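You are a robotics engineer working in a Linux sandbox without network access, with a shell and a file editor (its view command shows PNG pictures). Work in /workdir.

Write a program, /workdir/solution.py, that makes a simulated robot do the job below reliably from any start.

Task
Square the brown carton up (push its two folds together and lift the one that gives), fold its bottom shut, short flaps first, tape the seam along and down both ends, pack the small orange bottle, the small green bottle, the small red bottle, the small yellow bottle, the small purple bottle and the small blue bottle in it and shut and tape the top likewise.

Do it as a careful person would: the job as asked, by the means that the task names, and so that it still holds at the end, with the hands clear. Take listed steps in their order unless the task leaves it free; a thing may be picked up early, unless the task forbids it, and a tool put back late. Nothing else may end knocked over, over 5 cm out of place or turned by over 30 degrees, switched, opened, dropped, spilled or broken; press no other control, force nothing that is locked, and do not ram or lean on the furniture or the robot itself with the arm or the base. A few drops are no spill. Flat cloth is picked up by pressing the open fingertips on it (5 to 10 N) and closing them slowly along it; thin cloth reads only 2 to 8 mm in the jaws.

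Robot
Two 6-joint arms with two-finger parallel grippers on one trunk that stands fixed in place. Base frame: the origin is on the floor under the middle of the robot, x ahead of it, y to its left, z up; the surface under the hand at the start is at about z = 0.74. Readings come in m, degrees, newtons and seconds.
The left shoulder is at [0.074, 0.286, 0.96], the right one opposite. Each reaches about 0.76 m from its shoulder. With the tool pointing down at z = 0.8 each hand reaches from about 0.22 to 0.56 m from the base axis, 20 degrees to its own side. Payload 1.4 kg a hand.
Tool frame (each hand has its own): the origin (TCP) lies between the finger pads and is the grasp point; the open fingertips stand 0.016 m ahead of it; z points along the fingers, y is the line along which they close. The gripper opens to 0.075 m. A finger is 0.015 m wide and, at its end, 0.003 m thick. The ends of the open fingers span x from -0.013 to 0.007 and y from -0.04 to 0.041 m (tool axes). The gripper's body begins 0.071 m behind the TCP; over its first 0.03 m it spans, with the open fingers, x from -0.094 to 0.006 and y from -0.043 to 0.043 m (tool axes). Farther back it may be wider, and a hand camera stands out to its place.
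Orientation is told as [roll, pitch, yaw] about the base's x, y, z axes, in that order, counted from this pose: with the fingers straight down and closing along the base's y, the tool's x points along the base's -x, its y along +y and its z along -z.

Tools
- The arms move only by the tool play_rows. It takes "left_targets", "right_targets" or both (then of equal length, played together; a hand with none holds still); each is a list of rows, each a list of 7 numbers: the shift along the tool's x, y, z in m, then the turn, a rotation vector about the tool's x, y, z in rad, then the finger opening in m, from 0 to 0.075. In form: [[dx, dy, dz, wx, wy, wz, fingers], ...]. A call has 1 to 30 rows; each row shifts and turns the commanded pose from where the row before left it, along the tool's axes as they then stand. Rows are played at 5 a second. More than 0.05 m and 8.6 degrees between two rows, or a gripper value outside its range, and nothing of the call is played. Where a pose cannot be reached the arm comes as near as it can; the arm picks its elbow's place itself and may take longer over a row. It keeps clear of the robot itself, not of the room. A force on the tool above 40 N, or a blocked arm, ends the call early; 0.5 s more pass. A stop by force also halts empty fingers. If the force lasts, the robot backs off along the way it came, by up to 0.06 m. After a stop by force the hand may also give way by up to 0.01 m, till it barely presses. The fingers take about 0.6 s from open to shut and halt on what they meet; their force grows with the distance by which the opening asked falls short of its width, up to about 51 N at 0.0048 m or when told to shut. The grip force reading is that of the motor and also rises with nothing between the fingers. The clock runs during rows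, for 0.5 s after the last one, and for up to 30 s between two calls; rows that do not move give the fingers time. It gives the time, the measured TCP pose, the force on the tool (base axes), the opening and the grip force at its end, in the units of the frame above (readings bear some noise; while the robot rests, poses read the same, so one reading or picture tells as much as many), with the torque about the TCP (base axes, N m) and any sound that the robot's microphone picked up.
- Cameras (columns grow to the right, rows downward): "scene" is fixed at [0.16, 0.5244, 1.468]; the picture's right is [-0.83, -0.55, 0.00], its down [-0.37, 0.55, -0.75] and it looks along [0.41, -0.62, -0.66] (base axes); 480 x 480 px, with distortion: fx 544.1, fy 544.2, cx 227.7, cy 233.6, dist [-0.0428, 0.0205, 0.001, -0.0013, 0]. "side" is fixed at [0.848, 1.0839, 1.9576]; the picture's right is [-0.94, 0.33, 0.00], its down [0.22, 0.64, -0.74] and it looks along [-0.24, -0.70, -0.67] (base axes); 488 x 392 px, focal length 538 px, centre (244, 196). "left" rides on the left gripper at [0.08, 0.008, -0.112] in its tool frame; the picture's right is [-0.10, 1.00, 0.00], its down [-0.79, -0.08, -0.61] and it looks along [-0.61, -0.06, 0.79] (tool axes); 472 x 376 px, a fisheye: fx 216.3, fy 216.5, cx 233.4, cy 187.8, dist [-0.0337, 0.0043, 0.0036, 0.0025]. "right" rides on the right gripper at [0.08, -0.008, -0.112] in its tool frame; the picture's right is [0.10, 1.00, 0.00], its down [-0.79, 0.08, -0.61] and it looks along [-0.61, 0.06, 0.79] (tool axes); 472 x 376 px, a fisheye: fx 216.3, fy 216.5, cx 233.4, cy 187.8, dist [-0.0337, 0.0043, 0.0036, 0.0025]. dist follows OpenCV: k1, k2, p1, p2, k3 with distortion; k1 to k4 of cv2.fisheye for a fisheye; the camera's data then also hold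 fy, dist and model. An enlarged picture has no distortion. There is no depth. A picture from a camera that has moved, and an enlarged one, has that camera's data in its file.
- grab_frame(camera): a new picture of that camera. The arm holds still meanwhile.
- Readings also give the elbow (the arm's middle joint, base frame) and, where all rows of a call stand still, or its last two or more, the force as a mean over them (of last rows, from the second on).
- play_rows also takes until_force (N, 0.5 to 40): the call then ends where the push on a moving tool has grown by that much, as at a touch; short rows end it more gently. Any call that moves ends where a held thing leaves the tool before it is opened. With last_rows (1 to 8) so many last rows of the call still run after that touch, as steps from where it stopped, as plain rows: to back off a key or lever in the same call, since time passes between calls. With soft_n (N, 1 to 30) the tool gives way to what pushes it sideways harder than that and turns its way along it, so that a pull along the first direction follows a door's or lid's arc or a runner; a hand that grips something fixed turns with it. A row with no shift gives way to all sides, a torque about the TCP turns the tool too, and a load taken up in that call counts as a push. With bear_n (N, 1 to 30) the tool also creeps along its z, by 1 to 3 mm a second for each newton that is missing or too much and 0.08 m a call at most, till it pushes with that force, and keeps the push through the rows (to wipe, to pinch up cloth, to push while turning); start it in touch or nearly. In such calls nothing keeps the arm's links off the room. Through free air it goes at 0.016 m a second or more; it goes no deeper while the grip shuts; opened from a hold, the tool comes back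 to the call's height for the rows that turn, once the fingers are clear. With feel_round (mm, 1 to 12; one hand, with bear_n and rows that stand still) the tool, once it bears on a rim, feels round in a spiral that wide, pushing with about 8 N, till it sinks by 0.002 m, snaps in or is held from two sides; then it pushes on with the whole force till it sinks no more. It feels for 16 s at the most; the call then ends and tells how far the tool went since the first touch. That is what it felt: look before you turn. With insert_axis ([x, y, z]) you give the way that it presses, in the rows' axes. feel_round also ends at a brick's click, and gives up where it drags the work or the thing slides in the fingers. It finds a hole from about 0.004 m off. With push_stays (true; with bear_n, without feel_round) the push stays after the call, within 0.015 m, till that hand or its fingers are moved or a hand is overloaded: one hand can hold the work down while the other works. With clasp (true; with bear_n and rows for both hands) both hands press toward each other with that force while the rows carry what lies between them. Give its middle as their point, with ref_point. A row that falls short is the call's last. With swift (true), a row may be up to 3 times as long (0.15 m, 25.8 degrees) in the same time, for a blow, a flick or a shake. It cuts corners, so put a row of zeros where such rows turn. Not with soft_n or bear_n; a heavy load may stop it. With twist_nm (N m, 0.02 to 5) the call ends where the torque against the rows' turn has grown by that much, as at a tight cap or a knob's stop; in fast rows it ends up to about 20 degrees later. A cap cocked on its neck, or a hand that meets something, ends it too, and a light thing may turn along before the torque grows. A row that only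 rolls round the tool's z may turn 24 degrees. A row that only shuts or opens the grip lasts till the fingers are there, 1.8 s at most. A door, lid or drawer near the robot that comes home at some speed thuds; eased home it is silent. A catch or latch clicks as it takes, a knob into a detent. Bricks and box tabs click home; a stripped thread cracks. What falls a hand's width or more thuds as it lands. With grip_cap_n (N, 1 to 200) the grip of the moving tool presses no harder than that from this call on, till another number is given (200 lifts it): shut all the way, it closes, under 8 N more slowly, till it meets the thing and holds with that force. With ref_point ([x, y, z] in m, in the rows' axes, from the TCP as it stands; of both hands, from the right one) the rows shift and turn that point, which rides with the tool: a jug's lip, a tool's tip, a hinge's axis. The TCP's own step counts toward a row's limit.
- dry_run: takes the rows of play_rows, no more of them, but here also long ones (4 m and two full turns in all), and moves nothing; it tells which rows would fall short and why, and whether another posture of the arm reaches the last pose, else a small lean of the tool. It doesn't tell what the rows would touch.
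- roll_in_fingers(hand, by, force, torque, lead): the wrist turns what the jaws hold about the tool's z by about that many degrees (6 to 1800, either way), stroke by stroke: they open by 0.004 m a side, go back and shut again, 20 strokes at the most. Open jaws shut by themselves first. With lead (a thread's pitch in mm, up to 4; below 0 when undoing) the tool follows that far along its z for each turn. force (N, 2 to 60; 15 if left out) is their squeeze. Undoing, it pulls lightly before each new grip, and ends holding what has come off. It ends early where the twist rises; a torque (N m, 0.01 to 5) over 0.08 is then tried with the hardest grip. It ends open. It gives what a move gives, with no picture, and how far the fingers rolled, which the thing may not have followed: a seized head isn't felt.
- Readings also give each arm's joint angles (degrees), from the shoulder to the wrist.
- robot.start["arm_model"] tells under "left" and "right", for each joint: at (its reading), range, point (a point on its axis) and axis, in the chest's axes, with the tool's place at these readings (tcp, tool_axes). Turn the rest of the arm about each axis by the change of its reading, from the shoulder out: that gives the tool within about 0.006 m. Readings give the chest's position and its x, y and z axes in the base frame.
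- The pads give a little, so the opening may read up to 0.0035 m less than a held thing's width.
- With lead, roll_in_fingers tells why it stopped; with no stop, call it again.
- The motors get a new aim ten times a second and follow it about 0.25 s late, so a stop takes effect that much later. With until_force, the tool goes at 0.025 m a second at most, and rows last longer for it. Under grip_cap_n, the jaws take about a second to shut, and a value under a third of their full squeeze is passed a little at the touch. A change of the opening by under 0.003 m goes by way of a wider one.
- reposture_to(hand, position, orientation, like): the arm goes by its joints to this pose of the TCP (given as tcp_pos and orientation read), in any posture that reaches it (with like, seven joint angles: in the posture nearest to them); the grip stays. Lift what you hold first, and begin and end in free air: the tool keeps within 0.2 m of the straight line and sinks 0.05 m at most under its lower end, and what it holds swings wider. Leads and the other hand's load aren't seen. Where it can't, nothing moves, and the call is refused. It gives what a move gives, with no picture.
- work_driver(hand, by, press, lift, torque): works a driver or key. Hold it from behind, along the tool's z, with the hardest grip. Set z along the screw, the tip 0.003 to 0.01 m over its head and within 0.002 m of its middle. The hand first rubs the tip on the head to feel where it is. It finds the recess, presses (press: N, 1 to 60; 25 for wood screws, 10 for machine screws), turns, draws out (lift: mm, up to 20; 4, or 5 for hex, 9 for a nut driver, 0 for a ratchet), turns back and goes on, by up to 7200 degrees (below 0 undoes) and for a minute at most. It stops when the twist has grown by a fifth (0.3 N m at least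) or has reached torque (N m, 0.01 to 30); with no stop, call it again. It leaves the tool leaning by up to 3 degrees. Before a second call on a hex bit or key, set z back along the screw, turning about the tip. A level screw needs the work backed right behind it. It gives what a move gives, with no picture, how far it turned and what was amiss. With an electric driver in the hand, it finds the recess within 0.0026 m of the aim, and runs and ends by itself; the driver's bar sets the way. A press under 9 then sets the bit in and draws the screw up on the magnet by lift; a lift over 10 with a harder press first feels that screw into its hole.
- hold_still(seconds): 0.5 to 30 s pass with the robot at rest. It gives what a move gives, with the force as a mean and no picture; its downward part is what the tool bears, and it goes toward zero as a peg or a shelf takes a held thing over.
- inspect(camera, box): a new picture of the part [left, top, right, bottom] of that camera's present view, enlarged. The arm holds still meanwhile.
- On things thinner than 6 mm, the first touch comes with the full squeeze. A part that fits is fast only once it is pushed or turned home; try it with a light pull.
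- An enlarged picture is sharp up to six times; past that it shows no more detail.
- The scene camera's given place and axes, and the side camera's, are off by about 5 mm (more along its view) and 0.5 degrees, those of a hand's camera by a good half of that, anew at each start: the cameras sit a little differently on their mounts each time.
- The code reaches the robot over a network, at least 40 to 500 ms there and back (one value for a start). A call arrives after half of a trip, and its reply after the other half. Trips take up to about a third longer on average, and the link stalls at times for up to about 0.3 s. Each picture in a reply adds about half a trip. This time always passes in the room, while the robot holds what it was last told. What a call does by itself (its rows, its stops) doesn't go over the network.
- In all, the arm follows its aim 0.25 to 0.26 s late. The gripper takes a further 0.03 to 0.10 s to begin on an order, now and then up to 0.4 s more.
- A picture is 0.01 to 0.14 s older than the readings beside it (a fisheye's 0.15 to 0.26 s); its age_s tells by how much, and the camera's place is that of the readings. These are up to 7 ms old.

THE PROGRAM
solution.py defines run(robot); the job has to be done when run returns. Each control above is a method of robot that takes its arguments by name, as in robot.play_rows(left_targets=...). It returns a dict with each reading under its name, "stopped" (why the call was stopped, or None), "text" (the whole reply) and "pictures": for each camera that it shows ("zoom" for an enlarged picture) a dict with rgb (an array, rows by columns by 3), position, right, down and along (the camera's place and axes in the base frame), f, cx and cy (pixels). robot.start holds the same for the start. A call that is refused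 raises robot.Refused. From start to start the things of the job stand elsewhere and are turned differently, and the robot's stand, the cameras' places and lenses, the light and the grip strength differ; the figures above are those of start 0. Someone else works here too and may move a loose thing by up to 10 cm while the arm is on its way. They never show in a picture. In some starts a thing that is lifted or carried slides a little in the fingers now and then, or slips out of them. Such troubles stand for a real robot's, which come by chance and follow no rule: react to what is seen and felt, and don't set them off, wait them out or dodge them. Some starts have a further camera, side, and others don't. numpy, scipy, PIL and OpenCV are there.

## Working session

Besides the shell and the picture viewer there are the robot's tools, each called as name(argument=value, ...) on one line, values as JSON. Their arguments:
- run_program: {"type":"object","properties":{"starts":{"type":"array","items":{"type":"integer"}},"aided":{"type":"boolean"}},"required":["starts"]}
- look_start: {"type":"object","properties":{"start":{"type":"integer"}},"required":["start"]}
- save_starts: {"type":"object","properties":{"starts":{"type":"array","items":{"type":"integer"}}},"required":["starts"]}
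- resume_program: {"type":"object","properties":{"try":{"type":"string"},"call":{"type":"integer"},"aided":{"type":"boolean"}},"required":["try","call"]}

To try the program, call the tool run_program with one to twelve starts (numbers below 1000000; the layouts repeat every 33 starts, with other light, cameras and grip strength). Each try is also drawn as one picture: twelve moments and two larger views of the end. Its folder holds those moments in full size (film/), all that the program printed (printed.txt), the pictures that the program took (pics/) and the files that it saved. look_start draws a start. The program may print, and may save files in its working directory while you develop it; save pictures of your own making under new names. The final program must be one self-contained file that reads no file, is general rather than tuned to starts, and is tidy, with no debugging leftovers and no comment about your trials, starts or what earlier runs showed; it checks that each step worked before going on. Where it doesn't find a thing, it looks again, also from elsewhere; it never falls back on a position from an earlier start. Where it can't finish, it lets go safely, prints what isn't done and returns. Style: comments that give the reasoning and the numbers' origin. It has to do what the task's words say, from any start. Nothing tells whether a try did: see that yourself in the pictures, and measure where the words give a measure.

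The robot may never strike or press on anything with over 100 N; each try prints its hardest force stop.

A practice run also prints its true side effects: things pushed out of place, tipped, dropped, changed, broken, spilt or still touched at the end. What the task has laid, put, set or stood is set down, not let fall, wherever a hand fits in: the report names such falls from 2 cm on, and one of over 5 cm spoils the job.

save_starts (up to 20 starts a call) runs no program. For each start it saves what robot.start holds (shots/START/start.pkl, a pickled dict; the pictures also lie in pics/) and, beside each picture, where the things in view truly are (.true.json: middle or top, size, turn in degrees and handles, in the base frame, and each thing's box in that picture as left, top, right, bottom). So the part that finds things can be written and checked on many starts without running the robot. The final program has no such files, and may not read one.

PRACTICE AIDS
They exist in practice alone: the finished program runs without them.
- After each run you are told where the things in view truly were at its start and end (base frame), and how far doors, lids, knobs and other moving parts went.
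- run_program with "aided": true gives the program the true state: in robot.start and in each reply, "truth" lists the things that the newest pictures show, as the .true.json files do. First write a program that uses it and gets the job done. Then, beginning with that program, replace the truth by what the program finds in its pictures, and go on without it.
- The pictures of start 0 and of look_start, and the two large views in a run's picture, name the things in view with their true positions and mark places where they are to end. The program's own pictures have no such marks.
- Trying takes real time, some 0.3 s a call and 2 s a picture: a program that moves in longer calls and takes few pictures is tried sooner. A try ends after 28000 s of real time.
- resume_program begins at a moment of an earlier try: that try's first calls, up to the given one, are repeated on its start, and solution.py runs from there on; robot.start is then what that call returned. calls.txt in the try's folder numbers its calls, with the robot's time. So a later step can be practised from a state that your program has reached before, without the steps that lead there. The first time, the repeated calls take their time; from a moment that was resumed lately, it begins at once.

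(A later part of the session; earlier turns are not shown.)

run_program(starts=[994,1014,1017,996,1001,1003,1004,1005,1006,1008,1015,1020], aided=true)

```text
start 994: the program ran to its end; ended at 133 s after 86 calls; force stops 0; side effects: order orange is still touched; picture: runs/057_start994/film.png
truly, at the start (base frame, m): small orange bottle middle [0.574, -0.302, 0.793], turned 36.0 degrees; brown carton inside top [0.514, 0.065, 0.798], turned -176.0 degrees; small green bottle middle [0.351, -0.292, 0.793], turned 109.0 degrees; small red bottle middle [0.403, -0.157, 0.793], turned -40.0 degrees; small yellow bottle middle [0.313, -0.152, 0.793], turned -43.0 degrees; small purple bottle middle [0.499, -0.189, 0.793], turned 128.0 degrees; small blue bottle middle [0.444, -0.366, 0.793], turned 103.0 degrees; brown carton right wall middle [0.383, -0.002, 0.744], turned to 2.0 degrees (shut 90.0, open 0.0); brown carton back wall middle [0.409, 0.0, 0.749], turned to 178.0 degrees (shut 90.0, open 0.0); brown carton right bottom flap middle [0.377, 0.084, 0.744], turned to -0.0 degrees (shut 90.0, open 0.0); brown carton back bottom flap middle [0.402, 0.09, 0.749], turned to 0.0 degrees (shut 90.0, open 0.0); brown carton back top flap middle [0.416, -0.091, 0.749], turned to 0.0 degrees (shut 90.0, open 0.0); brown carton front bottom flap middle [0.511, 0.099, 0.742], turned to 0.0 degrees (shut 90.0, open 0.0); brown carton front top flap middle [0.525, -0.082, 0.742], turned to 0.0 degrees (shut 90.0, open 0.0); brown carton left wall middle [0.543, 0.01, 0.748], turned to 2.0 degrees (shut 90.0, open 0.0); brown carton left bottom flap middle [0.537, 0.097, 0.748], turned to 0.0 degrees (shut 90.0, open 0.0)
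truly, at the end (base frame, m): brown carton middle [0.518, 0.008, 0.742], turned -176.0 degrees; small orange bottle middle [0.571, -0.306, 0.796], turned 21.0 degrees; brown carton inside top [0.514, 0.065, 0.798], turned -176.0 degrees; small green bottle middle [0.351, -0.292, 0.793], turned 109.0 degrees; small red bottle middle [0.403, -0.157, 0.793], turned -40.0 degrees; small yellow bottle middle [0.313, -0.152, 0.793], turned -43.0 degrees; small purple bottle middle [0.499, -0.189, 0.793], turned 128.0 degrees; small blue bottle middle [0.442, -0.365, 0.793], turned 106.0 degrees; brown carton left top flap middle [0.55, -0.077, 0.748], turned to 0.0 degrees (shut 90.0, open 0.0); brown carton front top flap middle [0.525, -0.082, 0.742], turned to 0.0 degrees (shut 90.0, open 0.0); brown carton back top flap middle [0.416, -0.091, 0.749], turned to 0.0 degrees (shut 90.0, open 0.0); brown carton right top flap middle [0.39, -0.089, 0.744], turned to -0.0 degrees (shut 90.0, open 0.0); brown carton left wall middle [0.543, 0.01, 0.748], turned to 2.0 degrees (shut 90.0, open 0.0); brown carton back wall middle [0.409, 0.0, 0.749], turned to 178.0 degrees (shut 90.0, open 0.0); brown carton right wall middle [0.383, -0.002, 0.744], turned to 2.0 degrees (shut 90.0, open 0.0); brown carton left bottom flap middle [0.537, 0.097, 0.748], turned to 0.0 degrees (shut 90.0, open 0.0)
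truly, parts that move: brown carton right wall turns from 90 (shut) to 0 (open) degrees: 2 at the start, 2 to 2 on the way, 2 at the end; brown carton back wall turns from 90 (shut) to 0 (open) degrees: 178 at the start, 178 to 178 on the way, 178 at the end; brown carton right bottom flap turns from 90 (shut) to 0 (open) degrees: -0 at the start, -0 to -0 on the way, -0 at the end; brown carton back bottom flap turns from 90 (shut) to 0 (open) degrees: 0 at the start, 0 to 0 on the way, 0 at the end; brown carton back top flap turns from 90 (shut) to 0 (open) degrees: 0 at the start, 0 to 0 on the way, 0 at the end; brown carton front bottom flap turns from 90 (shut) to 0 (open) degrees: 0 at the start, 0 to 0 on the way, 0 at the end; brown carton front top flap turns from 90 (shut) to 0 (open) degrees: 0 at the start, 0 to 0 on the way, 0 at the end; brown carton left wall turns from 90 (shut) to 0 (open) degrees: 2 at the start, 2 to 2 on the way, 2 at the end

start 1014: the program ran to its end; ended at 1136 s after 616 calls; force stops 0; side effects: none; picture: runs/057_start1014/film.png
truly, at the start (base frame, m): brown carton middle [0.372, 0.133, 0.742], turned -76.0 degrees; small orange bottle middle [0.397, -0.342, 0.793], turned 125.0 degrees; brown carton inside top [0.317, 0.12, 0.798], turned -76.0 degrees; small green bottle middle [0.342, -0.231, 0.793], turned -8.0 degrees; small red bottle middle [0.579, -0.115, 0.793], turned -15.0 degrees; small yellow bottle middle [0.574, -0.226, 0.793], turned -88.0 degrees; small purple bottle middle [0.305, -0.138, 0.793], turned 142.0 degrees; small blue bottle middle [0.447, -0.175, 0.793], turned 157.0 degrees; brown carton left bottom flap middle [0.282, 0.137, 0.748], turned to 0.0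 degrees (shut 90.0, open 0.0); brown carton front bottom flap middle [0.284, 0.112, 0.742], turned to 0.0 degrees (shut 90.0, open 0.0); brown carton back bottom flap middle [0.309, 0.005, 0.749], turned to 0.0 degrees (shut 90.0, open 0.0); brown carton left wall middle [0.366, 0.158, 0.748], turned to 2.0 degrees (shut 90.0, open 0.0); brown carton back wall middle [0.398, 0.026, 0.749], turned to 178.0 degrees (shut 90.0, open 0.0); brown carton right wall middle [0.403, 0.002, 0.744], turned to 2.0 degrees (shut 90.0, open 0.0); brown carton left top flap middle [0.451, 0.178, 0.748], turned to 0.0 degrees (shut 90.0, open 0.0); brown carton front top flap middle [0.46, 0.155, 0.742], turned to 0.0 degrees (shut 90.0, open 0.0)
truly, at the end (base frame, m): brown carton middle [0.372, 0.134, 0.742], turned -77.0 degrees; small orange bottle middle [0.397, -0.342, 0.793], turned 125.0 degrees; brown carton inside top [0.317, 0.122, 0.798], turned -77.0 degrees; small green bottle middle [0.342, -0.231, 0.793], turned -8.0 degrees; small red bottle middle [0.579, -0.115, 0.793], turned -15.0 degrees; small yellow bottle middle [0.574, -0.226, 0.793], turned -88.0 degrees; small purple bottle middle [0.52, -0.33, 0.761], turned -24.0 degrees; small blue bottle middle [0.447, -0.175, 0.793], turned 157.0 degrees; folded blue t-shirt middle [0.395, 0.615, 0.771], turned -179.0 degrees; folded white t-shirt middle [0.401, 0.61, 0.75], turned 179.0 degrees; blue tape gun middle [0.461, 0.327, 0.769], turned 1.0 degrees; brown carton right bottom flap middle [0.318, -0.017, 0.744], turned to -0.0 degrees (shut 90.0, open 0.0)
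truly, parts that move: brown carton left bottom flap turns from 90 (shut) to 0 (open) degrees: 0 at the start, 0 to 0 on the way, 0 at the end; brown carton front bottom flap turns from 90 (shut) to 0 (open) degrees: 0 at the start, 0 to 0 on the way, 0 at the end; brown carton back bottom flap turns from 90 (shut) to 0 (open) degrees: 0 at the start, 0 to 0 on the way, 0 at the end; brown carton left wall turns from 90 (shut) to 0 (open) degrees: 2 at the start, 2 to 2 on the way, 2 at the end; brown carton back wall turns from 90 (shut) to 0 (open) degrees: 178 at the start, 178 to 178 on the way, 178 at the end; brown carton right wall turns from 90 (shut) to 0 (open) degrees: 2 at the start, 2 to 2 on the way, 2 at the end; brown carton left top flap turns from 90 (shut) to 0 (open) degrees: 0 at the start, 0 to 0 on the way, 0 at the end; brown carton front top flap turns from 90 (shut) to 0 (open) degrees: 0 at the start, 0 to 0 on the way, 0 at the end

start 1017: the program ran to its end; ended at 235 s after 153 calls; force stops 0; side effects: none; picture: runs/057_start1017/film.png
truly, at the start (base frame, m): brown carton middle [0.424, 0.072, 0.742], turned -60.0 degrees; small orange bottle middle [0.311, -0.305, 0.793], turned -48.0 degrees; brown carton inside top [0.375, 0.044, 0.798], turned -60.0 degrees; small green bottle middle [0.476, -0.148, 0.793], turned -81.0 degrees; small red bottle middle [0.432, -0.244, 0.793], turned 23.0 degrees; small yellow bottle middle [0.342, -0.138, 0.793], turned -94.0 degrees; small purple bottle middle [0.547, -0.125, 0.793], turned -35.0 degrees; small blue bottle middle [0.254, -0.173, 0.793], turned -20.0 degrees; brown carton left bottom flap middle [0.336, 0.051, 0.748], turned to 0.0 degrees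 (shut 90.0, open 0.0); brown carton front bottom flap middle [0.345, 0.027, 0.742], turned to 0.0 degrees (shut 90.0, open 0.0); brown carton left wall middle [0.412, 0.094, 0.748], turned to 2.0 degrees (shut 90.0, open 0.0); brown carton back bottom flap middle [0.4, -0.068, 0.749], turned to 0.0 degrees (shut 90.0, open 0.0); brown carton back wall middle [0.479, -0.023, 0.749], turned to 178.0 degrees (shut 90.0, open 0.0); brown carton left top flap middle [0.488, 0.137, 0.748], turned to 0.0 degrees (shut 90.0, open 0.0); brown carton front top flap middle [0.503, 0.117, 0.742], turned to 0.0 degrees (shut 90.0, open 0.0); brown carton back top flap middle [0.558, 0.021, 0.749], turned to 0.0 degrees (shut 90.0, open 0.0)
truly, at the end (base frame, m): brown carton middle [0.424, 0.073, 0.742], turned -60.0 degrees; small orange bottle middle [0.327, -0.259, 0.793], turned -166.0 degrees; brown carton inside top [0.375, 0.044, 0.799], turned -60.0 degrees; small green bottle middle [0.476, -0.148, 0.793], turned -81.0 degrees; small red bottle middle [0.462, -0.262, 0.793], turned -54.0 degrees; small yellow bottle middle [0.376, -0.186, 0.793], turned -93.0 degrees; small purple bottle middle [0.547, -0.125, 0.793], turned -35.0 degrees; small blue bottle middle [0.254, -0.173, 0.793], turned -20.0 degrees; brown carton right bottom flap middle [0.416, -0.088, 0.744], turned to -0.2 degrees (shut 90.0, open 0.0); brown carton back bottom flap middle [0.4, -0.068, 0.749], turned to 0.8 degrees (shut 90.0, open 0.0); brown carton left wall middle [0.411, 0.094, 0.748], turned to 2.0 degrees (shut 90.0, open 0.0); brown carton left top flap middle [0.487, 0.138, 0.748], turned to 0.0 degrees (shut 90.0, open 0.0); blue tape gun middle [0.504, 0.392, 0.769], turned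 4.0 degrees; brown carton back wall middle [0.479, -0.023, 0.75], turned to 178.0 degrees (shut 90.0, open 0.0); brown carton left bottom flap middle [0.336, 0.051, 0.748], turned to 0.0 degrees (shut 90.0, open 0.0); brown carton front top flap middle [0.503, 0.118, 0.742], turned to 0.0 degrees (shut 90.0, open 0.0)
truly, parts that move: brown carton left bottom flap turns from 90 (shut) to 0 (open) degrees: 0 at the start, 0 to 0 on the way, 0 at the end; brown carton front bottom flap turns from 90 (shut) to 0 (open) degrees: 0 at the start, 0 to 0.1 on the way, 0 at the end; brown carton left wall turns from 90 (shut) to 0 (open) degrees: 2 at the start, 2 to 2 on the way, 2 at the end; brown carton back bottom flap turns from 90 (shut) to 0 (open) degrees: 0 at the start, 0 to 0.9 on the way, 0.8 at the end; brown carton back wall turns from 90 (shut) to 0 (open) degrees: 178 at the start, 178 to 178 on the way, 178 at the end; brown carton left top flap turns from 90 (shut) to 0 (open) degrees: 0 at the start, 0 to 0 on the way, 0 at the end; brown carton front top flap turns from 90 (shut) to 0 (open) degrees: 0 at the start, 0 to 0 on the way, 0 at the end; brown carton back top flap turns from 90 (shut) to 0 (open) degrees: 0 at the start, 0 to 0 on the way, 0 at the end

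start 996: the program ran to its end; ended at 251 s after 154 calls; force stops 0; side effects: none; picture: runs/057_start996/film.png
truly, at the start (base frame, m): brown carton middle [0.39, 0.059, 0.742], turned -106.0 degrees; small orange bottle middle [0.322, -0.195, 0.793], turned -31.0 degrees; brown carton inside top [0.336, 0.075, 0.798], turned -106.0 degrees; small green bottle middle [0.321, -0.403, 0.793], turned -24.0 degrees; small red bottle middle [0.541, -0.312, 0.793], turned 25.0 degrees; small yellow bottle middle [0.446, -0.234, 0.793], turned 148.0 degrees; small purple bottle middle [0.454, -0.332, 0.793], turned 96.0 degrees; small blue bottle middle [0.579, -0.064, 0.793], turned 51.0 degrees; blue tape gun middle [0.447, 0.281, 0.769], turned 2.0 degrees; folded blue t-shirt middle [0.395, 0.565, 0.771], turned -179.0 degrees; folded white t-shirt middle [0.401, 0.56, 0.75], turned 179.0 degrees; brown carton left bottom flap middle [0.314, 0.108, 0.748], turned to 0.0 degrees (shut 90.0, open 0.0); brown carton front bottom flap middle [0.303, 0.085, 0.742], turned to 0.0 degrees (shut 90.0, open 0.0); brown carton left wall middle [0.398, 0.084, 0.748], turned to 2.0 degrees (shut 90.0, open 0.0); brown carton left top flap middle [0.481, 0.059, 0.748], turned to 0.0 degrees (shut 90.0, open 0.0)
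truly, at the end (base frame, m): brown carton middle [0.39, 0.06, 0.742], turned -106.0 degrees; small orange bottle middle [0.352, -0.17, 0.761], turned -80.0 degrees; brown carton inside top [0.336, 0.075, 0.799], turned -106.0 degrees; small green bottle middle [0.321, -0.403, 0.793], turned -24.0 degrees; small red bottle middle [0.541, -0.31, 0.793], turned 20.0 degrees; small yellow bottle middle [0.421, -0.194, 0.793], turned 148.0 degrees; small purple bottle middle [0.412, -0.278, 0.793], turned -13.0 degrees; small blue bottle middle [0.579, -0.064, 0.793], turned 51.0 degrees; brown carton left bottom flap middle [0.314, 0.108, 0.748], turned to 0.0 degrees (shut 90.0, open 0.0); blue tape gun middle [0.447, 0.281, 0.769], turned 2.0 degrees; brown carton left wall middle [0.398, 0.084, 0.748], turned to 2.0 degrees (shut 90.0, open 0.0); brown carton front bottom flap middle [0.303, 0.085, 0.742], turned to -0.0 degrees (shut 90.0, open 0.0); brown carton back top flap middle [0.447, -0.071, 0.749], turned to 0.0 degrees (shut 90.0, open 0.0); brown carton right wall middle [0.352, -0.07, 0.744], turned to 2.0 degrees (shut 90.0, open 0.0); brown carton left top flap middle [0.481, 0.059, 0.748], turned to 0.0 degrees (shut 90.0, open 0.0); brown carton front top flap middle [0.478, 0.034, 0.742], turned to 0.0 degrees (shut 90.0, open 0.0)
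truly, parts that move: brown carton left bottom flap turns from 90 (shut) to 0 (open) degrees: 0 at the start, 0 to 0 on the way, 0 at the end; brown carton front bottom flap turns from 90 (shut) to 0 (open) degrees: 0 at the start, 0 to 0 on the way, -0 at the end; brown carton left wall turns from 90 (shut) to 0 (open) degrees: 2 at the start, 2 to 2 on the way, 2 at the end; brown carton left top flap turns from 90 (shut) to 0 (open) degrees: 0 at the start, 0 to 0 on the way, 0 at the end; brown carton right wall turns from 90 (shut) to 0 (open) degrees: 2 at the start, 2 to 2 on the way, 2 at the end; brown carton right bottom flap turns from 90 (shut) to 0 (open) degrees: -0 at the start, -0 to -0 on the way, -0 at the end; brown carton back wall turns from 90 (shut) to 0 (open) degrees: 178 at the start, 178 to 178 on the way, 178 at the end; brown carton back top flap turns from 90 (shut) to 0 (open) degrees: 0 at the start, 0 to 0 on the way, 0 at the end

start 1001: the program ran to its end; ended at 1356 s after 784 calls; force stops 0; side effects: none; picture: runs/057_start1001/film.png
truly, at the start (base frame, m): brown carton middle [0.43, 0.057, 0.742], turned -48.0 degrees; small orange bottle middle [0.409, -0.177, 0.793], turned -55.0 degrees; brown carton inside top [0.388, 0.019, 0.798], turned -48.0 degrees; small green bottle middle [0.284, -0.131, 0.793], turned -144.0 degrees; small red bottle middle [0.306, -0.325, 0.793], turned 132.0 degrees; small yellow bottle middle [0.433, -0.266, 0.793], turned 119.0 degrees; small purple bottle middle [0.615, -0.151, 0.793], turned -45.0 degrees; small blue bottle middle [0.545, -0.23, 0.793], turned -18.0 degrees; brown carton left bottom flap middle [0.349, 0.017, 0.748], turned to 0.0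 degrees (shut 90.0, open 0.0); brown carton front bottom flap middle [0.363, -0.004, 0.742], turned to 0.0 degrees (shut 90.0, open 0.0); brown carton left wall middle [0.413, 0.075, 0.748], turned to 2.0 degrees (shut 90.0, open 0.0); brown carton back bottom flap middle [0.436, -0.086, 0.749], turned to 0.0 degrees (shut 90.0, open 0.0); brown carton left top flap middle [0.478, 0.134, 0.748], turned to 0.0 degrees (shut 90.0, open 0.0); brown carton front top flap middle [0.498, 0.118, 0.742], turned to 0.0 degrees (shut 90.0, open 0.0); brown carton back wall middle [0.504, -0.025, 0.749], turned to 178.0 degrees (shut 90.0, open 0.0); brown carton back top flap middle [0.571, 0.036, 0.749], turned to 0.0 degrees (shut 90.0, open 0.0)
truly, at the end (base frame, m): brown carton middle [0.43, 0.057, 0.742], turned -48.0 degrees; small orange bottle middle [0.369, -0.133, 0.793], turned -67.0 degrees; brown carton inside top [0.388, 0.019, 0.798], turned -48.0 degrees; small green bottle middle [0.316, -0.176, 0.793], turned -144.0 degrees; small red bottle middle [0.306, -0.325, 0.793], turned 132.0 degrees; small yellow bottle middle [0.458, -0.329, 0.761], turned -26.0 degrees; small purple bottle middle [0.615, -0.151, 0.793], turned -45.0 degrees; small blue bottle middle [0.545, -0.23, 0.793], turned -18.0 degrees; folded blue t-shirt middle [0.395, 0.615, 0.771], turned -179.0 degrees; folded white t-shirt middle [0.401, 0.61, 0.75], turned 179.0 degrees; brown carton back bottom flap middle [0.436, -0.086, 0.749], turned to 0.0 degrees (shut 90.0, open 0.0)
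truly, parts that move: brown carton left bottom flap turns from 90 (shut) to 0 (open) degrees: 0 at the start, 0 to 0 on the way, 0 at the end; brown carton front bottom flap turns from 90 (shut) to 0 (open) degrees: 0 at the start, 0 to 0 on the way, 0 at the end; brown carton left wall turns from 90 (shut) to 0 (open) degrees: 2 at the start, 2 to 2 on the way, 2 at the end; brown carton back bottom flap turns from 90 (shut) to 0 (open) degrees: 0 at the start, 0 to 0 on the way, 0 at the end; brown carton left top flap turns from 90 (shut) to 0 (open) degrees: 0 at the start, 0 to 0 on the way, 0 at the end; brown carton front top flap turns from 90 (shut) to 0 (open) degrees: 0 at the start, 0 to 0 on the way, 0 at the end; brown carton back wall turns from 90 (shut) to 0 (open) degrees: 178 at the start, 178 to 178 on the way, 178 at the end; brown carton back top flap turns from 90 (shut) to 0 (open) degrees: 0 at the start, 0 to 0 on the way, 0 at the end

start 1003: the program ran to its end; ended at 277 s after 146 calls; force stops 0; side effects: none; picture: runs/057_start1003/film.png
truly, at the start (base frame, m): brown carton middle [0.433, 0.014, 0.742], turned -113.0 degrees; small orange bottle middle [0.377, -0.202, 0.793], turned -178.0 degrees; brown carton inside top [0.381, 0.036, 0.798], turned -113.0 degrees; small green bottle middle [0.453, -0.345, 0.793], turned -99.0 degrees; small red bottle middle [0.567, -0.35, 0.793], turned -61.0 degrees; small yellow bottle middle [0.5, -0.189, 0.793], turned 2.0 degrees; small purple bottle middle [0.439, -0.269, 0.793], turned 168.0 degrees; small blue bottle middle [0.635, -0.196, 0.793], turned -81.0 degrees; brown carton back bottom flap middle [0.307, -0.052, 0.749], turned to 0.0 degrees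 (shut 90.0, open 0.0); brown carton front bottom flap middle [0.35, 0.049, 0.742], turned to 0.0 degrees (shut 90.0, open 0.0); brown carton left bottom flap middle [0.363, 0.071, 0.748], turned to 0.0 degrees (shut 90.0, open 0.0); brown carton back wall middle [0.391, -0.087, 0.749], turned to 178.0 degrees (shut 90.0, open 0.0); brown carton left wall middle [0.443, 0.037, 0.748], turned to 2.0 degrees (shut 90.0, open 0.0); brown carton right wall middle [0.381, -0.111, 0.744], turned to 2.0 degrees (shut 90.0, open 0.0); brown carton back top flap middle [0.474, -0.123, 0.749], turned to 0.0 degrees (shut 90.0, open 0.0); brown carton left top flap middle [0.523, 0.003, 0.748], turned to 0.0 degrees (shut 90.0, open 0.0)
truly, at the end (base frame, m): brown carton middle [0.435, 0.016, 0.745], turned -116.0 degrees; small orange bottle middle [0.495, -0.292, 0.793], turned 69.0 degrees; brown carton inside top [0.383, 0.04, 0.801], turned -116.0 degrees; small green bottle middle [0.439, -0.421, 0.793], turned -21.0 degrees; small red bottle middle [0.567, -0.35, 0.793], turned -61.0 degrees; small yellow bottle middle [0.492, -0.184, 0.763], turned 67.0 degrees; small purple bottle middle [0.355, -0.297, 0.793], turned -19.0 degrees; small blue bottle middle [0.635, -0.196, 0.793], turned -81.0 degrees; brown carton back top flap middle [0.467, -0.123, 0.748], turned to 0.6 degrees (shut 90.0, open 0.0); blue tape gun middle [0.509, 0.283, 0.769], turned 10.0 degrees; brown carton back wall middle [0.386, -0.082, 0.748], turned to 178.0 degrees (shut 90.0, open 0.0); brown carton front top flap middle [0.516, -0.024, 0.745], turned to 0.0 degrees (shut 90.0, open 0.0); brown carton left top flap middle [0.524, 0.0, 0.751], turned to 0.0 degrees (shut 90.0, open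 0.0); brown carton left bottom flap middle [0.368, 0.077, 0.751], turned to 0.0 degrees (shut 90.0, open 0.0); brown carton front bottom flap middle [0.353, 0.057, 0.745], turned to 0.0 degrees (shut 90.0, open 0.0); brown carton left wall middle [0.446, 0.039, 0.751], turned to 2.0 degrees (shut 90.0, open 0.0)
truly, parts that move: brown carton back bottom flap turns from 90 (shut) to 0 (open) degrees: 0 at the start, 0 to 0 on the way, 0 at the end; brown carton front bottom flap turns from 90 (shut) to 0 (open) degrees: 0 at the start, 0 to 0 on the way, 0 at the end; brown carton left bottom flap turns from 90 (shut) to 0 (open) degrees: 0 at the start, 0 to 0 on the way, 0 at the end; brown carton back wall turns from 90 (shut) to 0 (open) degrees: 178 at the start, 178 to 178 on the way, 178 at the end; brown carton left wall turns from 90 (shut) to 0 (open) degrees: 2 at the start, 2 to 2 on the way, 2 at the end; brown carton right wall turns from 90 (shut) to 0 (open) degrees: 2 at the start, 2 to 2 on the way, 2 at the end; brown carton back top flap turns from 90 (shut) to 0 (open) degrees: 0 at the start, 0 to 1 on the way, 0.6 at the end; brown carton left top flap turns from 90 (shut) to 0 (open) degrees: 0 at the start, 0 to 0 on the way, 0 at the end

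start 1004: the program ran to its end; ended at 111 s after 63 calls; force stops 0; side effects: none; picture: runs/057_start1004/film.png
truly, at the start (base frame, m): brown carton middle [0.396, -0.028, 0.742], turned -2.0 degrees; small orange bottle middle [0.636, -0.356, 0.793], turned -66.0 degrees; brown carton inside top [0.394, -0.085, 0.798], turned -2.0 degrees; small green bottle middle [0.354, -0.329, 0.793], turned 156.0 degrees; small red bottle middle [0.519, -0.384, 0.793], turned -69.0 degrees; small yellow bottle middle [0.445, -0.221, 0.793], turned -47.0 degrees; small purple bottle middle [0.358, -0.455, 0.793], turned 166.0 degrees; small blue bottle middle [0.532, -0.292, 0.793], turned 179.0 degrees; blue tape gun middle [0.443, 0.252, 0.769], turned -1.0 degrees; folded blue t-shirt middle [0.395, 0.515, 0.771], turned -179.0 degrees; folded white t-shirt middle [0.401, 0.51, 0.75], turned 179.0 degrees; brown carton left top flap middle [0.374, 0.06, 0.748], turned to 0.0 degrees (shut 90.0, open 0.0); brown carton left bottom flap middle [0.368, -0.114, 0.748], turned to 0.0 degrees (shut 90.0, open 0.0); brown carton front top flap middle [0.399, 0.063, 0.742], turned to 0.0 degrees (shut 90.0, open 0.0); brown carton front bottom flap middle [0.393, -0.119, 0.742], turned to 0.0 degrees (shut 90.0, open 0.0); brown carton back top flap middle [0.509, 0.059, 0.749], turned to 0.0 degrees (shut 90.0, open 0.0)
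truly, at the end (base frame, m): brown carton middle [0.396, -0.028, 0.742], turned -2.0 degrees; small orange bottle middle [0.636, -0.356, 0.793], turned -66.0 degrees; brown carton inside top [0.394, -0.085, 0.798], turned -2.0 degrees; small green bottle middle [0.352, -0.327, 0.793], turned 162.0 degrees; small red bottle middle [0.519, -0.384, 0.793], turned -69.0 degrees; small yellow bottle middle [0.437, -0.222, 0.793], turned -46.0 degrees; small purple bottle middle [0.438, -0.408, 0.793], turned -54.0 degrees; small blue bottle middle [0.532, -0.292, 0.793], turned 179.0 degrees; brown carton back bottom flap middle [0.503, -0.123, 0.749], turned to 0.0 degrees (shut 90.0, open 0.0); brown carton front bottom flap middle [0.393, -0.119, 0.742], turned to 0.0 degrees (shut 90.0, open 0.0); brown carton left bottom flap middle [0.368, -0.114, 0.748], turned to 0.0 degrees (shut 90.0, open 0.0); blue tape gun middle [0.443, 0.252, 0.769], turned -1.0 degrees; brown carton back wall middle [0.506, -0.032, 0.749], turned to 178.0 degrees (shut 90.0, open 0.0); brown carton left wall middle [0.371, -0.027, 0.748], turned to 2.0 degrees (shut 90.0, open 0.0); brown carton left top flap middle [0.374, 0.06, 0.748], turned to 0.0 degrees (shut 90.0, open 0.0); brown carton front top flap middle [0.399, 0.063, 0.742], turned to 0.0 degrees (shut 90.0, open 0.0)
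truly, parts that move: brown carton left top flap turns from 90 (shut) to 0 (open) degrees: 0 at the start, 0 to 0 on the way, 0 at the end; brown carton left bottom flap turns from 90 (shut) to 0 (open) degrees: 0 at the start, 0 to 0 on the way, 0 at the end; brown carton front top flap turns from 90 (shut) to 0 (open) degrees: 0 at the start, 0 to 0 on the way, 0 at the end; brown carton front bottom flap turns from 90 (shut) to 0 (open) degrees: 0 at the start, 0 to 0 on the way, 0 at the end; brown carton back top flap turns from 90 (shut) to 0 (open) degrees: 0 at the start, 0 to 0 on the way, 0 at the end; brown carton back bottom flap turns from 90 (shut) to 0 (open) degrees: 0 at the start, 0 to 0 on the way, 0 at the end; brown carton left wall turns from 90 (shut) to 0 (open) degrees: 2 at the start, 2 to 2 on the way, 2 at the end; brown carton back wall turns from 90 (shut) to 0 (open) degrees: 178 at the start, 178 to 178 on the way, 178 at the end

start 1005: the program ran to its end; ended at 209 s after 96 calls; force stops 0; side effects: none; picture: runs/057_start1005/film.png
truly, at the start (base frame, m): brown carton middle [0.398, 0.033, 0.742], turned -108.0 degrees; small orange bottle middle [0.585, -0.178, 0.793], turned -168.0 degrees; brown carton inside top [0.344, 0.051, 0.798], turned -108.0 degrees; small green bottle middle [0.323, -0.258, 0.793], turned 176.0 degrees; small red bottle middle [0.502, -0.167, 0.793], turned -89.0 degrees; small yellow bottle middle [0.452, -0.247, 0.793], turned -144.0 degrees; small purple bottle middle [0.519, -0.357, 0.793], turned -19.0 degrees; small blue bottle middle [0.422, -0.33, 0.793], turned -62.0 degrees; brown carton back bottom flap middle [0.278, -0.043, 0.749], turned to 0.0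 degrees (shut 90.0, open 0.0); brown carton front bottom flap middle [0.312, 0.061, 0.742], turned to 0.0 degrees (shut 90.0, open 0.0); brown carton left bottom flap middle [0.323, 0.084, 0.748], turned to 0.0 degrees (shut 90.0, open 0.0); brown carton back wall middle [0.364, -0.071, 0.749], turned to 178.0 degrees (shut 90.0, open 0.0); brown carton left wall middle [0.406, 0.057, 0.748], turned to 2.0 degrees (shut 90.0, open 0.0); brown carton right wall middle [0.356, -0.095, 0.744], turned to 2.0 degrees (shut 90.0, open 0.0); brown carton left top flap middle [0.489, 0.03, 0.748], turned to 0.0 degrees (shut 90.0, open 0.0); brown carton back top flap middle [0.45, -0.099, 0.749], turned to 0.0 degrees (shut 90.0, open 0.0)
truly, at the end (base frame, m): brown carton middle [0.398, 0.033, 0.742], turned -108.0 degrees; small orange bottle middle [0.585, -0.178, 0.793], turned -167.0 degrees; brown carton inside top [0.344, 0.051, 0.798], turned -108.0 degrees; small green bottle middle [0.323, -0.258, 0.793], turned 176.0 degrees; small red bottle middle [0.502, -0.167, 0.793], turned -89.0 degrees; small yellow bottle middle [0.451, -0.309, 0.793], turned -140.0 degrees; small purple bottle middle [0.586, -0.408, 0.793], turned 107.0 degrees; small blue bottle middle [0.406, -0.407, 0.793], turned -27.0 degrees; blue tape gun middle [0.454, 0.264, 0.769], turned 3.0 degrees; brown carton left bottom flap middle [0.323, 0.084, 0.748], turned to 0.0 degrees (shut 90.0, open 0.0); brown carton right top flap middle [0.439, -0.122, 0.744], turned to -0.0 degrees (shut 90.0, open 0.0); brown carton left wall middle [0.406, 0.057, 0.748], turned to 2.0 degrees (shut 90.0, open 0.0); brown carton back top flap middle [0.45, -0.099, 0.749], turned to 0.0 degrees (shut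 90.0, open 0.0); brown carton front bottom flap middle [0.312, 0.061, 0.742], turned to 0.0 degrees (shut 90.0, open 0.0); brown carton left top flap middle [0.489, 0.03, 0.748], turned to 0.0 degrees (shut 90.0, open 0.0); folded blue t-shirt middle [0.395, 0.565, 0.771], turned -179.0 degrees
truly, parts that move: brown carton back bottom flap turns from 90 (shut) to 0 (open) degrees: 0 at the start, 0 to 0 on the way, 0 at the end; brown carton front bottom flap turns from 90 (shut) to 0 (open) degrees: 0 at the start, 0 to 0 on the way, 0 at the end; brown carton left bottom flap turns from 90 (shut) to 0 (open) degrees: 0 at the start, 0 to 0 on the way, 0 at the end; brown carton back wall turns from 90 (shut) to 0 (open) degrees: 178 at the start, 178 to 178 on the way, 178 at the end; brown carton left wall turns from 90 (shut) to 0 (open) degrees: 2 at the start, 2 to 2 on the way, 2 at the end; brown carton right wall turns from 90 (shut) to 0 (open) degrees: 2 at the start, 2 to 2 on the way, 2 at the end; brown carton left top flap turns from 90 (shut) to 0 (open) degrees: 0 at the start, 0 to 0 on the way, 0 at the end; brown carton back top flap turns from 90 (shut) to 0 (open) degrees: 0 at the start, 0 to 0 on the way, 0 at the end

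start 1006: the program ran to its end; ended at 335 s after 186 calls; force stops 0; side effects: none; picture: runs/057_start1006/film.png
truly, at the start (base frame, m): brown carton middle [0.422, -0.027, 0.742], turned -123.0 degrees; small orange bottle middle [0.551, -0.389, 0.793], turned -177.0 degrees; brown carton inside top [0.374, 0.003, 0.798], turned -123.0 degrees; small green bottle middle [0.293, -0.275, 0.793], turned 11.0 degrees; small red bottle middle [0.45, -0.335, 0.793], turned -41.0 degrees; small yellow bottle middle [0.353, -0.345, 0.793], turned 110.0 degrees; small purple bottle middle [0.351, -0.475, 0.793], turned -109.0 degrees; small blue bottle middle [0.369, -0.257, 0.793], turned -44.0 degrees; blue tape gun middle [0.459, 0.237, 0.769], turned 7.0 degrees; folded blue t-shirt middle [0.395, 0.515, 0.771], turned -179.0 degrees; folded white t-shirt middle [0.401, 0.51, 0.75], turned 179.0 degrees; brown carton left bottom flap middle [0.363, 0.041, 0.748], turned to 0.0 degrees (shut 90.0, open 0.0); brown carton right wall middle [0.348, -0.141, 0.744], turned to 2.0 degrees (shut 90.0, open 0.0); brown carton front bottom flap middle [0.346, 0.022, 0.742], turned to 0.0 degrees (shut 90.0, open 0.0); brown carton back top flap middle [0.438, -0.169, 0.749], turned to 0.0 degrees (shut 90.0, open 0.0); brown carton back wall middle [0.362, -0.12, 0.749], turned to 178.0 degrees (shut 90.0, open 0.0)
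truly, at the end (base frame, m): brown carton middle [0.42, -0.028, 0.742], turned -125.0 degrees; small orange bottle middle [0.551, -0.389, 0.793], turned -177.0 degrees; brown carton inside top [0.373, 0.005, 0.798], turned -125.0 degrees; small green bottle middle [0.292, -0.275, 0.793], turned 11.0 degrees; small red bottle middle [0.45, -0.335, 0.793], turned -41.0 degrees; small yellow bottle middle [0.566, -0.27, 0.793], turned 142.0 degrees; small purple bottle middle [0.403, -0.469, 0.793], turned -113.0 degrees; small blue bottle middle [0.489, -0.274, 0.793], turned 168.0 degrees; blue tape gun middle [0.459, 0.237, 0.769], turned 7.0 degrees; brown carton left bottom flap middle [0.363, 0.042, 0.748], turned to 0.0 degrees (shut 90.0, open 0.0); folded blue t-shirt middle [0.395, 0.515, 0.771], turned -179.0 degrees; brown carton right top flap middle [0.414, -0.188, 0.744], turned to -0.0 degrees (shut 90.0, open 0.0); folded white t-shirt middle [0.401, 0.51, 0.75], turned 179.0 degrees; brown carton front bottom flap middle [0.345, 0.024, 0.742], turned to -0.0 degrees (shut 90.0, open 0.0); brown carton back top flap middle [0.432, -0.17, 0.749], turned to 0.6 degrees (shut 90.0, open 0.0); brown carton left wall middle [0.434, -0.007, 0.748], turned to 2.0 degrees (shut 90.0, open 0.0)
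truly, parts that move: brown carton left bottom flap turns from 90 (shut) to 0 (open) degrees: 0 at the start, 0 to 0 on the way, 0 at the end; brown carton right wall turns from 90 (shut) to 0 (open) degrees: 2 at the start, 2 to 2 on the way, 2 at the end; brown carton front bottom flap turns from 90 (shut) to 0 (open) degrees: 0 at the start, 0 to 0 on the way, -0 at the end; brown carton back top flap turns from 90 (shut) to 0 (open) degrees: 0 at the start, 0 to 0.6 on the way, 0.6 at the end; brown carton back wall turns from 90 (shut) to 0 (open) degrees: 178 at the start, 178 to 178 on the way, 178 at the end; brown carton right bottom flap turns from 90 (shut) to 0 (open) degrees: -0 at the start, -0 to 0.1 on the way, 0.1 at the end; brown carton back bottom flap turns from 90 (shut) to 0 (open) degrees: 0 at the start, 0 to 0 on the way, 0 at the end; brown carton front top flap turns from 90 (shut) to 0 (open) degrees: 0 at the start, 0 to 0 on the way, 0 at the end

start 1008: the program ran to its end; ended at 352 s after 195 calls; force stops 0; side effects: none; picture: runs/057_start1008/film.png
truly, at the start (base frame, m): brown carton middle [0.435, 0.188, 0.742], turned -104.0 degrees; small orange bottle middle [0.619, 0.069, 0.793], turned 28.0 degrees; brown carton inside top [0.381, 0.202, 0.798], turned -104.0 degrees; small green bottle middle [0.523, -0.257, 0.793], turned -21.0 degrees; small red bottle middle [0.575, -0.15, 0.793], turned -141.0 degrees; small yellow bottle middle [0.592, -0.058, 0.793], turned 36.0 degrees; small purple bottle middle [0.477, -0.098, 0.793], turned 112.0 degrees; small blue bottle middle [0.363, -0.123, 0.793], turned -175.0 degrees; brown carton left bottom flap middle [0.357, 0.234, 0.748],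 turned to 0.0 degrees (shut 90.0, open 0.0); blue tape gun middle [0.508, 0.405, 0.769], turned 10.0 degrees; folded blue t-shirt middle [0.445, 0.665, 0.771], turned -179.0 degrees; brown carton front bottom flap middle [0.347, 0.21, 0.742], turned to 0.0 degrees (shut 90.0, open 0.0); folded white t-shirt middle [0.451, 0.66, 0.75], turned 179.0 degrees; brown carton left wall middle [0.442, 0.212, 0.748], turned to 2.0 degrees (shut 90.0, open 0.0); brown carton back bottom flap middle [0.32, 0.104, 0.749], turned to 0.0 degrees (shut 90.0, open 0.0); brown carton left top flap middle [0.526, 0.191, 0.748], turned to 0.0 degrees (shut 90.0, open 0.0)
truly, at the end (base frame, m): brown carton middle [0.437, 0.188, 0.742], turned -106.0 degrees; small orange bottle middle [0.619, 0.069, 0.793], turned 28.0 degrees; brown carton inside top [0.383, 0.204, 0.798], turned -106.0 degrees; small green bottle middle [0.586, -0.265, 0.793], turned -78.0 degrees; small red bottle middle [0.505, -0.25, 0.793], turned 153.0 degrees; small yellow bottle middle [0.592, -0.058, 0.793], turned 36.0 degrees; small purple bottle middle [0.41, -0.262, 0.793], turned -139.0 degrees; small blue bottle middle [0.363, -0.123, 0.793], turned -175.0 degrees; brown carton left wall middle [0.445, 0.212, 0.748], turned to 2.0 degrees (shut 90.0, open 0.0); brown carton left bottom flap middle [0.361, 0.236, 0.748], turned to 0.0 degrees (shut 90.0, open 0.0); brown carton front bottom flap middle [0.35, 0.213, 0.742], turned to -0.0 degrees (shut 90.0, open 0.0); brown carton left top flap middle [0.528, 0.187, 0.748], turned to 0.0 degrees (shut 90.0, open 0.0); brown carton back wall middle [0.406, 0.082, 0.749], turned to 178.0 degrees (shut 90.0, open 0.0); brown carton front top flap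 middle [0.525, 0.162, 0.742], turned to 0.0 degrees (shut 90.0, open 0.0); brown carton back bottom flap middle [0.319, 0.108, 0.749], turned to 0.0 degrees (shut 90.0, open 0.0); brown carton right wall middle [0.399, 0.058, 0.744], turned to 2.0 degrees (shut 90.0, open 0.0)
truly, parts that move: brown carton left bottom flap turns from 90 (shut) to 0 (open) degrees: 0 at the start, 0 to 0 on the way, 0 at the end; brown carton front bottom flap turns from 90 (shut) to 0 (open) degrees: 0 at the start, 0 to 0 on the way, -0 at the end; brown carton left wall turns from 90 (shut) to 0 (open) degrees: 2 at the start, 2 to 2 on the way, 2 at the end; brown carton back bottom flap turns from 90 (shut) to 0 (open) degrees: 0 at the start, 0 to 0 on the way, 0 at the end; brown carton left top flap turns from 90 (shut) to 0 (open) degrees: 0 at the start, 0 to 0 on the way, 0 at the end; brown carton right wall turns from 90 (shut) to 0 (open) degrees: 2 at the start, 2 to 2 on the way, 2 at the end; brown carton back top flap turns from 90 (shut) to 0 (open) degrees: 0 at the start, 0 to 0.6 on the way, 0.6 at the end; brown carton back wall turns from 90 (shut) to 0 (open) degrees: 178 at the start, 178 to 178 on the way, 178 at the end

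start 1015: the program ran to its end; ended at 191 s after 95 calls; force stops 0; side effects: none; picture: runs/057_start1015/film.png
truly, at the start (base frame, m): brown carton middle [0.483, 0.126, 0.742], turned -89.0 degrees; small orange bottle middle [0.469, -0.107, 0.793], turned -135.0 degrees; brown carton inside top [0.426, 0.125, 0.798], turned -89.0 degrees; small green bottle middle [0.634, -0.321, 0.793], turned 89.0 degrees; small red bottle middle [0.723, -0.037, 0.793], turned -106.0 degrees; small yellow bottle middle [0.461, -0.271, 0.793], turned 67.0 degrees; small purple bottle middle [0.641, -0.149, 0.793], turned 122.0 degrees; small blue bottle middle [0.589, -0.253, 0.793], turned 19.0 degrees; brown carton back bottom flap middle [0.393, 0.015, 0.749], turned to 0.0 degrees (shut 90.0, open 0.0); brown carton front bottom flap middle [0.392, 0.125, 0.742], turned to 0.0 degrees (shut 90.0, open 0.0); brown carton left bottom flap middle [0.396, 0.15, 0.748], turned to 0.0 degrees (shut 90.0, open 0.0); brown carton right bottom flap middle [0.397, -0.01, 0.744], turned to -0.0 degrees (shut 90.0, open 0.0); brown carton back wall middle [0.484, 0.016, 0.749], turned to 178.0 degrees (shut 90.0, open 0.0); brown carton left wall middle [0.483, 0.151, 0.748], turned to 2.0 degrees (shut 90.0, open 0.0); brown carton back top flap middle [0.575, 0.017, 0.749], turned to 0.0 degrees (shut 90.0, open 0.0); brown carton left top flap middle [0.569, 0.152, 0.748], turned to 0.0 degrees (shut 90.0, open 0.0)
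truly, at the end (base frame, m): brown carton middle [0.483, 0.126, 0.742], turned -89.0 degrees; small orange bottle middle [0.509, -0.147, 0.793], turned -136.0 degrees; brown carton inside top [0.426, 0.125, 0.798], turned -89.0 degrees; small green bottle middle [0.655, -0.274, 0.793], turned 85.0 degrees; small red bottle middle [0.723, -0.037, 0.793], turned -106.0 degrees; small yellow bottle middle [0.461, -0.271, 0.793], turned 67.0 degrees; small purple bottle middle [0.641, -0.149, 0.793], turned 122.0 degrees; small blue bottle middle [0.562, -0.284, 0.793], turned -73.0 degrees; brown carton left wall middle [0.483, 0.151, 0.748], turned to 2.0 degrees (shut 90.0, open 0.0); brown carton left bottom flap middle [0.396, 0.15, 0.748], turned to 0.0 degrees (shut 90.0, open 0.0); brown carton front bottom flap middle [0.392, 0.125, 0.742], turned to 0.0 degrees (shut 90.0, open 0.0); brown carton left top flap middle [0.569, 0.152, 0.748], turned to 0.0 degrees (shut 90.0, open 0.0); blue tape gun middle [0.591, 0.362, 0.769], turned 9.0 degrees; brown carton front top flap middle [0.574, 0.127, 0.742], turned to 0.0 degrees (shut 90.0, open 0.0); brown carton back top flap middle [0.575, 0.017, 0.749], turned to 0.0 degrees (shut 90.0, open 0.0); brown carton back wall middle [0.484, 0.016, 0.749], turned to 178.0 degrees (shut 90.0, open 0.0)
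truly, parts that move: brown carton back bottom flap turns from 90 (shut) to 0 (open) degrees: 0 at the start, 0 to 0 on the way, 0 at the end; brown carton front bottom flap turns from 90 (shut) to 0 (open) degrees: 0 at the start, 0 to 0 on the way, 0 at the end; brown carton left bottom flap turns from 90 (shut) to 0 (open) degrees: 0 at the start, 0 to 0 on the way, 0 at the end; brown carton right bottom flap turns from 90 (shut) to 0 (open) degrees: -0 at the start, -0 to -0 on the way, -0 at the end; brown carton back wall turns from 90 (shut) to 0 (open) degrees: 178 at the start, 178 to 178 on the way, 178 at the end; brown carton left wall turns from 90 (shut) to 0 (open) degrees: 2 at the start, 2 to 2 on the way, 2 at the end; brown carton back top flap turns from 90 (shut) to 0 (open) degrees: 0 at the start, 0 to 0 on the way, 0 at the end; brown carton left top flap turns from 90 (shut) to 0 (open) degrees: 0 at the start, 0 to 0 on the way, 0 at the end

start 1020: the program ran to its end; ended at 1430 s after 728 calls; force stops 0; side effects: none; picture: runs/057_start1020/film.png
truly, at the start (base frame, m): small orange bottle middle [0.475, -0.085, 0.793], turned 43.0 degrees; brown carton inside top [0.57, 0.13, 0.798], turned 89.0 degrees; small green bottle middle [0.44, -0.193, 0.793], turned 82.0 degrees; small red bottle middle [0.6, -0.124, 0.793], turned -90.0 degrees; small yellow bottle middle [0.591, -0.062, 0.793], turned -99.0 degrees; small purple bottle middle [0.688, -0.195, 0.793], turned 95.0 degrees; small blue bottle middle [0.585, -0.254, 0.793], turned 97.0 degrees; brown carton left top flap middle [0.426, 0.108, 0.748], turned to 0.0 degrees (shut 90.0, open 0.0); brown carton front top flap middle [0.423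, 0.133, 0.742], turned to 0.0 degrees (shut 90.0, open 0.0); brown carton back top flap middle [0.425, 0.243, 0.749], turned to 0.0 degrees (shut 90.0, open 0.0); brown carton left wall middle [0.513, 0.106, 0.748], turned to 2.0 degrees (shut 90.0, open 0.0); brown carton back wall middle [0.516, 0.241, 0.749], turned to 178.0 degrees (shut 90.0, open 0.0); brown carton right wall middle [0.516, 0.267, 0.744], turned to 2.0 degrees (shut 90.0, open 0.0); brown carton left bottom flap middle [0.6, 0.105, 0.748], turned to 0.0 degrees (shut 90.0, open 0.0); brown carton front bottom flap middle [0.604, 0.13, 0.742], turned to 0.0 degrees (shut 90.0, open 0.0); brown carton back bottom flap middle [0.607, 0.239, 0.749], turned to 0.0 degrees (shut 90.0, open 0.0)
truly, at the end (base frame, m): brown carton middle [0.514, 0.131, 0.742], turned 89.0 degrees; small orange bottle middle [0.484, -0.326, 0.761], turned -25.0 degrees; brown carton inside top [0.57, 0.13, 0.798], turned 89.0 degrees; small green bottle middle [0.44, -0.193, 0.793], turned 82.0 degrees; small red bottle middle [0.6, -0.124, 0.793], turned -90.0 degrees; small yellow bottle middle [0.591, -0.062, 0.793], turned -99.0 degrees; small purple bottle middle [0.688, -0.195, 0.793], turned 95.0 degrees; small blue bottle middle [0.585, -0.254, 0.793], turned 97.0 degrees; folded blue t-shirt middle [0.495, 0.665, 0.771], turned -179.0 degrees; folded white t-shirt middle [0.501, 0.66, 0.75], turned 179.0 degrees
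truly, parts that move: brown carton left top flap turns from 90 (shut) to 0 (open) degrees: 0 at the start, 0 to 0 on the way, 0 at the end; brown carton front top flap turns from 90 (shut) to 0 (open) degrees: 0 at the start, 0 to 0 on the way, 0 at the end; brown carton back top flap turns from 90 (shut) to 0 (open) degrees: 0 at the start, 0 to 0 on the way, 0 at the end; brown carton left wall turns from 90 (shut) to 0 (open) degrees: 2 at the start, 2 to 2 on the way, 2 at the end; brown carton back wall turns from 90 (shut) to 0 (open) degrees: 178 at the start, 178 to 178 on the way, 178 at the end; brown carton right wall turns from 90 (shut) to 0 (open) degrees: 2 at the start, 2 to 2 on the way, 2 at the end; brown carton left bottom flap turns from 90 (shut) to 0 (open) degrees: 0 at the start, 0 to 0 on the way, 0 at the end; brown carton front bottom flap turns from 90 (shut) to 0 (open) degrees: 0 at the start, 0 to 0 on the way, 0 at the end
```

```bash
cd /workdir; for s in 994 1014 1017 996 1001 1003 1004 1005 1006 1008 1015 1020; do echo "--- $s: $(grep -c raise runs/057_start$s/out.txt) raises; $(grep -h 'Trouble\|GAVE\|CRASH' runs/057_start$s/out.txt | sort | uniq -c | tr '\n' ' ')"; done; grep -h anchored runs/057_start*/out.txt | awk '{print $4,$5,$6,$7}' | sort | uniq -c | sort -rn | head -12; tools/o 57 994 . 170 | tail -32
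```

```text
--- 994: 2 raises;       1 GAVE UP       3 Trouble: a hand is not free.       5 Trouble: the bottle does not go down. 
--- 1014: 39 raises;       1 GAVE UP       3 Trouble: a fallen bottle does not come up.       1 Trouble: the held thing left the tool. 
--- 1017: 6 raises; 
--- 996: 6 raises;       1 Trouble: the bottle does not go down. 
--- 1001: 49 raises;       1 GAVE UP       4 Trouble: a fallen bottle does not come up. 
--- 1003: 4 raises; 
--- 1004: 2 raises;       1     raise Trouble(stop.split("): ")[-1].split(";")[0])       1 <run_path>.Trouble: the held thing left the tool       1 CRASH Traceback (most recent call last): 
--- 1005: 3 raises; 
--- 1006: 10 raises; 
--- 1008: 8 raises;       1 Trouble: the held thing left the tool. 
--- 1015: 3 raises; 
--- 1020: 48 raises;       1 GAVE UP       4 Trouble: a fallen bottle does not come up. 
     24 [0. 0.] None 
      2 [0. 0.1] None 
      1 [0.001 0.141] None 
      1 [0.001 0.1 ] None
      1 [0. 0.141] None 
 spot#20 scene r(7 -1; 1.00)
 spot#22 right g(7 -5; .96) r(1 -9; .98) b(3 -3; 1.00) y(263 -154; .97)
 lying orange [ .625 -.303] 6 .61 [.574 -.302 .793]
 raise orange -20 0 -.005 [-1. 69. 46. 46. 88. -7.]
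 lying orange [ .583 -.295] 13 .56 [.574 -.302 .793]
 spot#25 right p(5 -4; .99) y(265 -149; .99)
 raise orange -20 0 -.004 [ -. 57. 70. 34. 86. -12.]
 lying orange [ .604 -.298] 17 .49 [.574 -.302 .793]
 spot [ .558 -.302 .878] [ .484 -.285 .74 ] -.001 [ -1. 47. 87. 49. 70. -99.]
gripped orange #35 | r e(10 9 21; 2 -3 1) F(-1.8 -.7 17.6) w33.6
down #38 | r e(-16 3 19; 1 3 -1) F(-4.5 .5 24.9) w33.6 W2
Trouble: the bottle does not go down.
end #38 | l e(6 -4 1; 0 -1 0) F(-1.0 .0 .0) w74.9 | r e(-16 3 19; 1 3 -1) F(-4.5 .5 24.9) w33.6 W2
down #46 | r e(3 3 20; 1 -1 -1) F(-2.8 -2.4 19.6) w33.3 W2
Trouble: the bottle does not go down.
end #46 | l e(-3 0 0; 0 0 0) F(.8 .8 -.6) w74.9 | r e(3 3 20; 1 -1 -1) F(-2.8 -2.4 19.6) w33.3 W2
Trouble: a hand is not free.
end #50 | l e(-1 -4 0; 0 0 0) F(.5 .7 1.0) w74.9 | r e(4 3 20; 1 -1 -1) F(-2.1 -1.5 19.8) w33.3 W2
down #60 | r e(-4 3 20; 1 1 0) F(-3.4 -1.2 18.2) w33.3 | C [.518 .008 .742] y-176 t0 W2
Trouble: the bottle does not go down.
end #60 | l e(0 1 -2; 0 0 0) F(.6 -.7 .1) w74.9 | r e(-4 3 20; 1 1 0) F(-3.4 -1.2 18.2) w33.3 | C [.518 .008 .742] y-176 t0 W2
Trouble: a hand is not free.
end #64 | l e(-0 2 -2; 0 0 0) F(-.6 -.4 .4) w74.9 | r e(-3 3 20; 1 1 0) F(-3.0 -.4 17.3) w33.3 | C [.518 .008 .742] y-176 t0 W2
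down #71 | r e(-2 3 20; 0 0 0) F(-3.1 -1.3 15.9) w33.3 | C [.518 .008 .742] y-176 t0 W2
Trouble: the bottle does not go down.
end #71 | l e(0 -2 2; 0 0 0) F(.1 -.5 -.9) w74.9 | r e(-2 3 20; 0 0 0) F(-3.1 -1.3 15.9) w33.3 | C [.518 .008 .742] y-176 t0 W2
Trouble: a hand is not free.
end #75 | l e(1 1 -1; 0 0 0) F(-.2 .1 .4) w74.9 | r e(-1 3 20; 0 0 0) F(-1.8 -1.1 16.4) w33.3 | C [.518 .008 .742] y-176 t0 W2
down #82 | r e(-0 2 21; 0 0 0) F(-1.8 -.6 17.2) w33.3 | C [.518 .008 .742] y-176 t0 W2
Trouble: the bottle does not go down.
end #82 | l e(-0 -2 0; 0 0 0) F(.1 -1.3 -1.4) w74.9 | r e(-0 2 21; 0 0 0) F(-1.8 -.6 17.2) w33.3 | C [.518 .008 .742] y-176 t0 W2
GAVE UP
```

```bash
cd /workdir; tools/o 57 994 'spot#|look#|lying' 170 | head -14; for s in 1014 1001 1020; do echo "--- $s"; tools/o 57 $s 'lying|raise|spot \[|gripped|down|Trouble' 120 | head -16; done
```

```text
--- 1014
--- 1001
--- 1020
```

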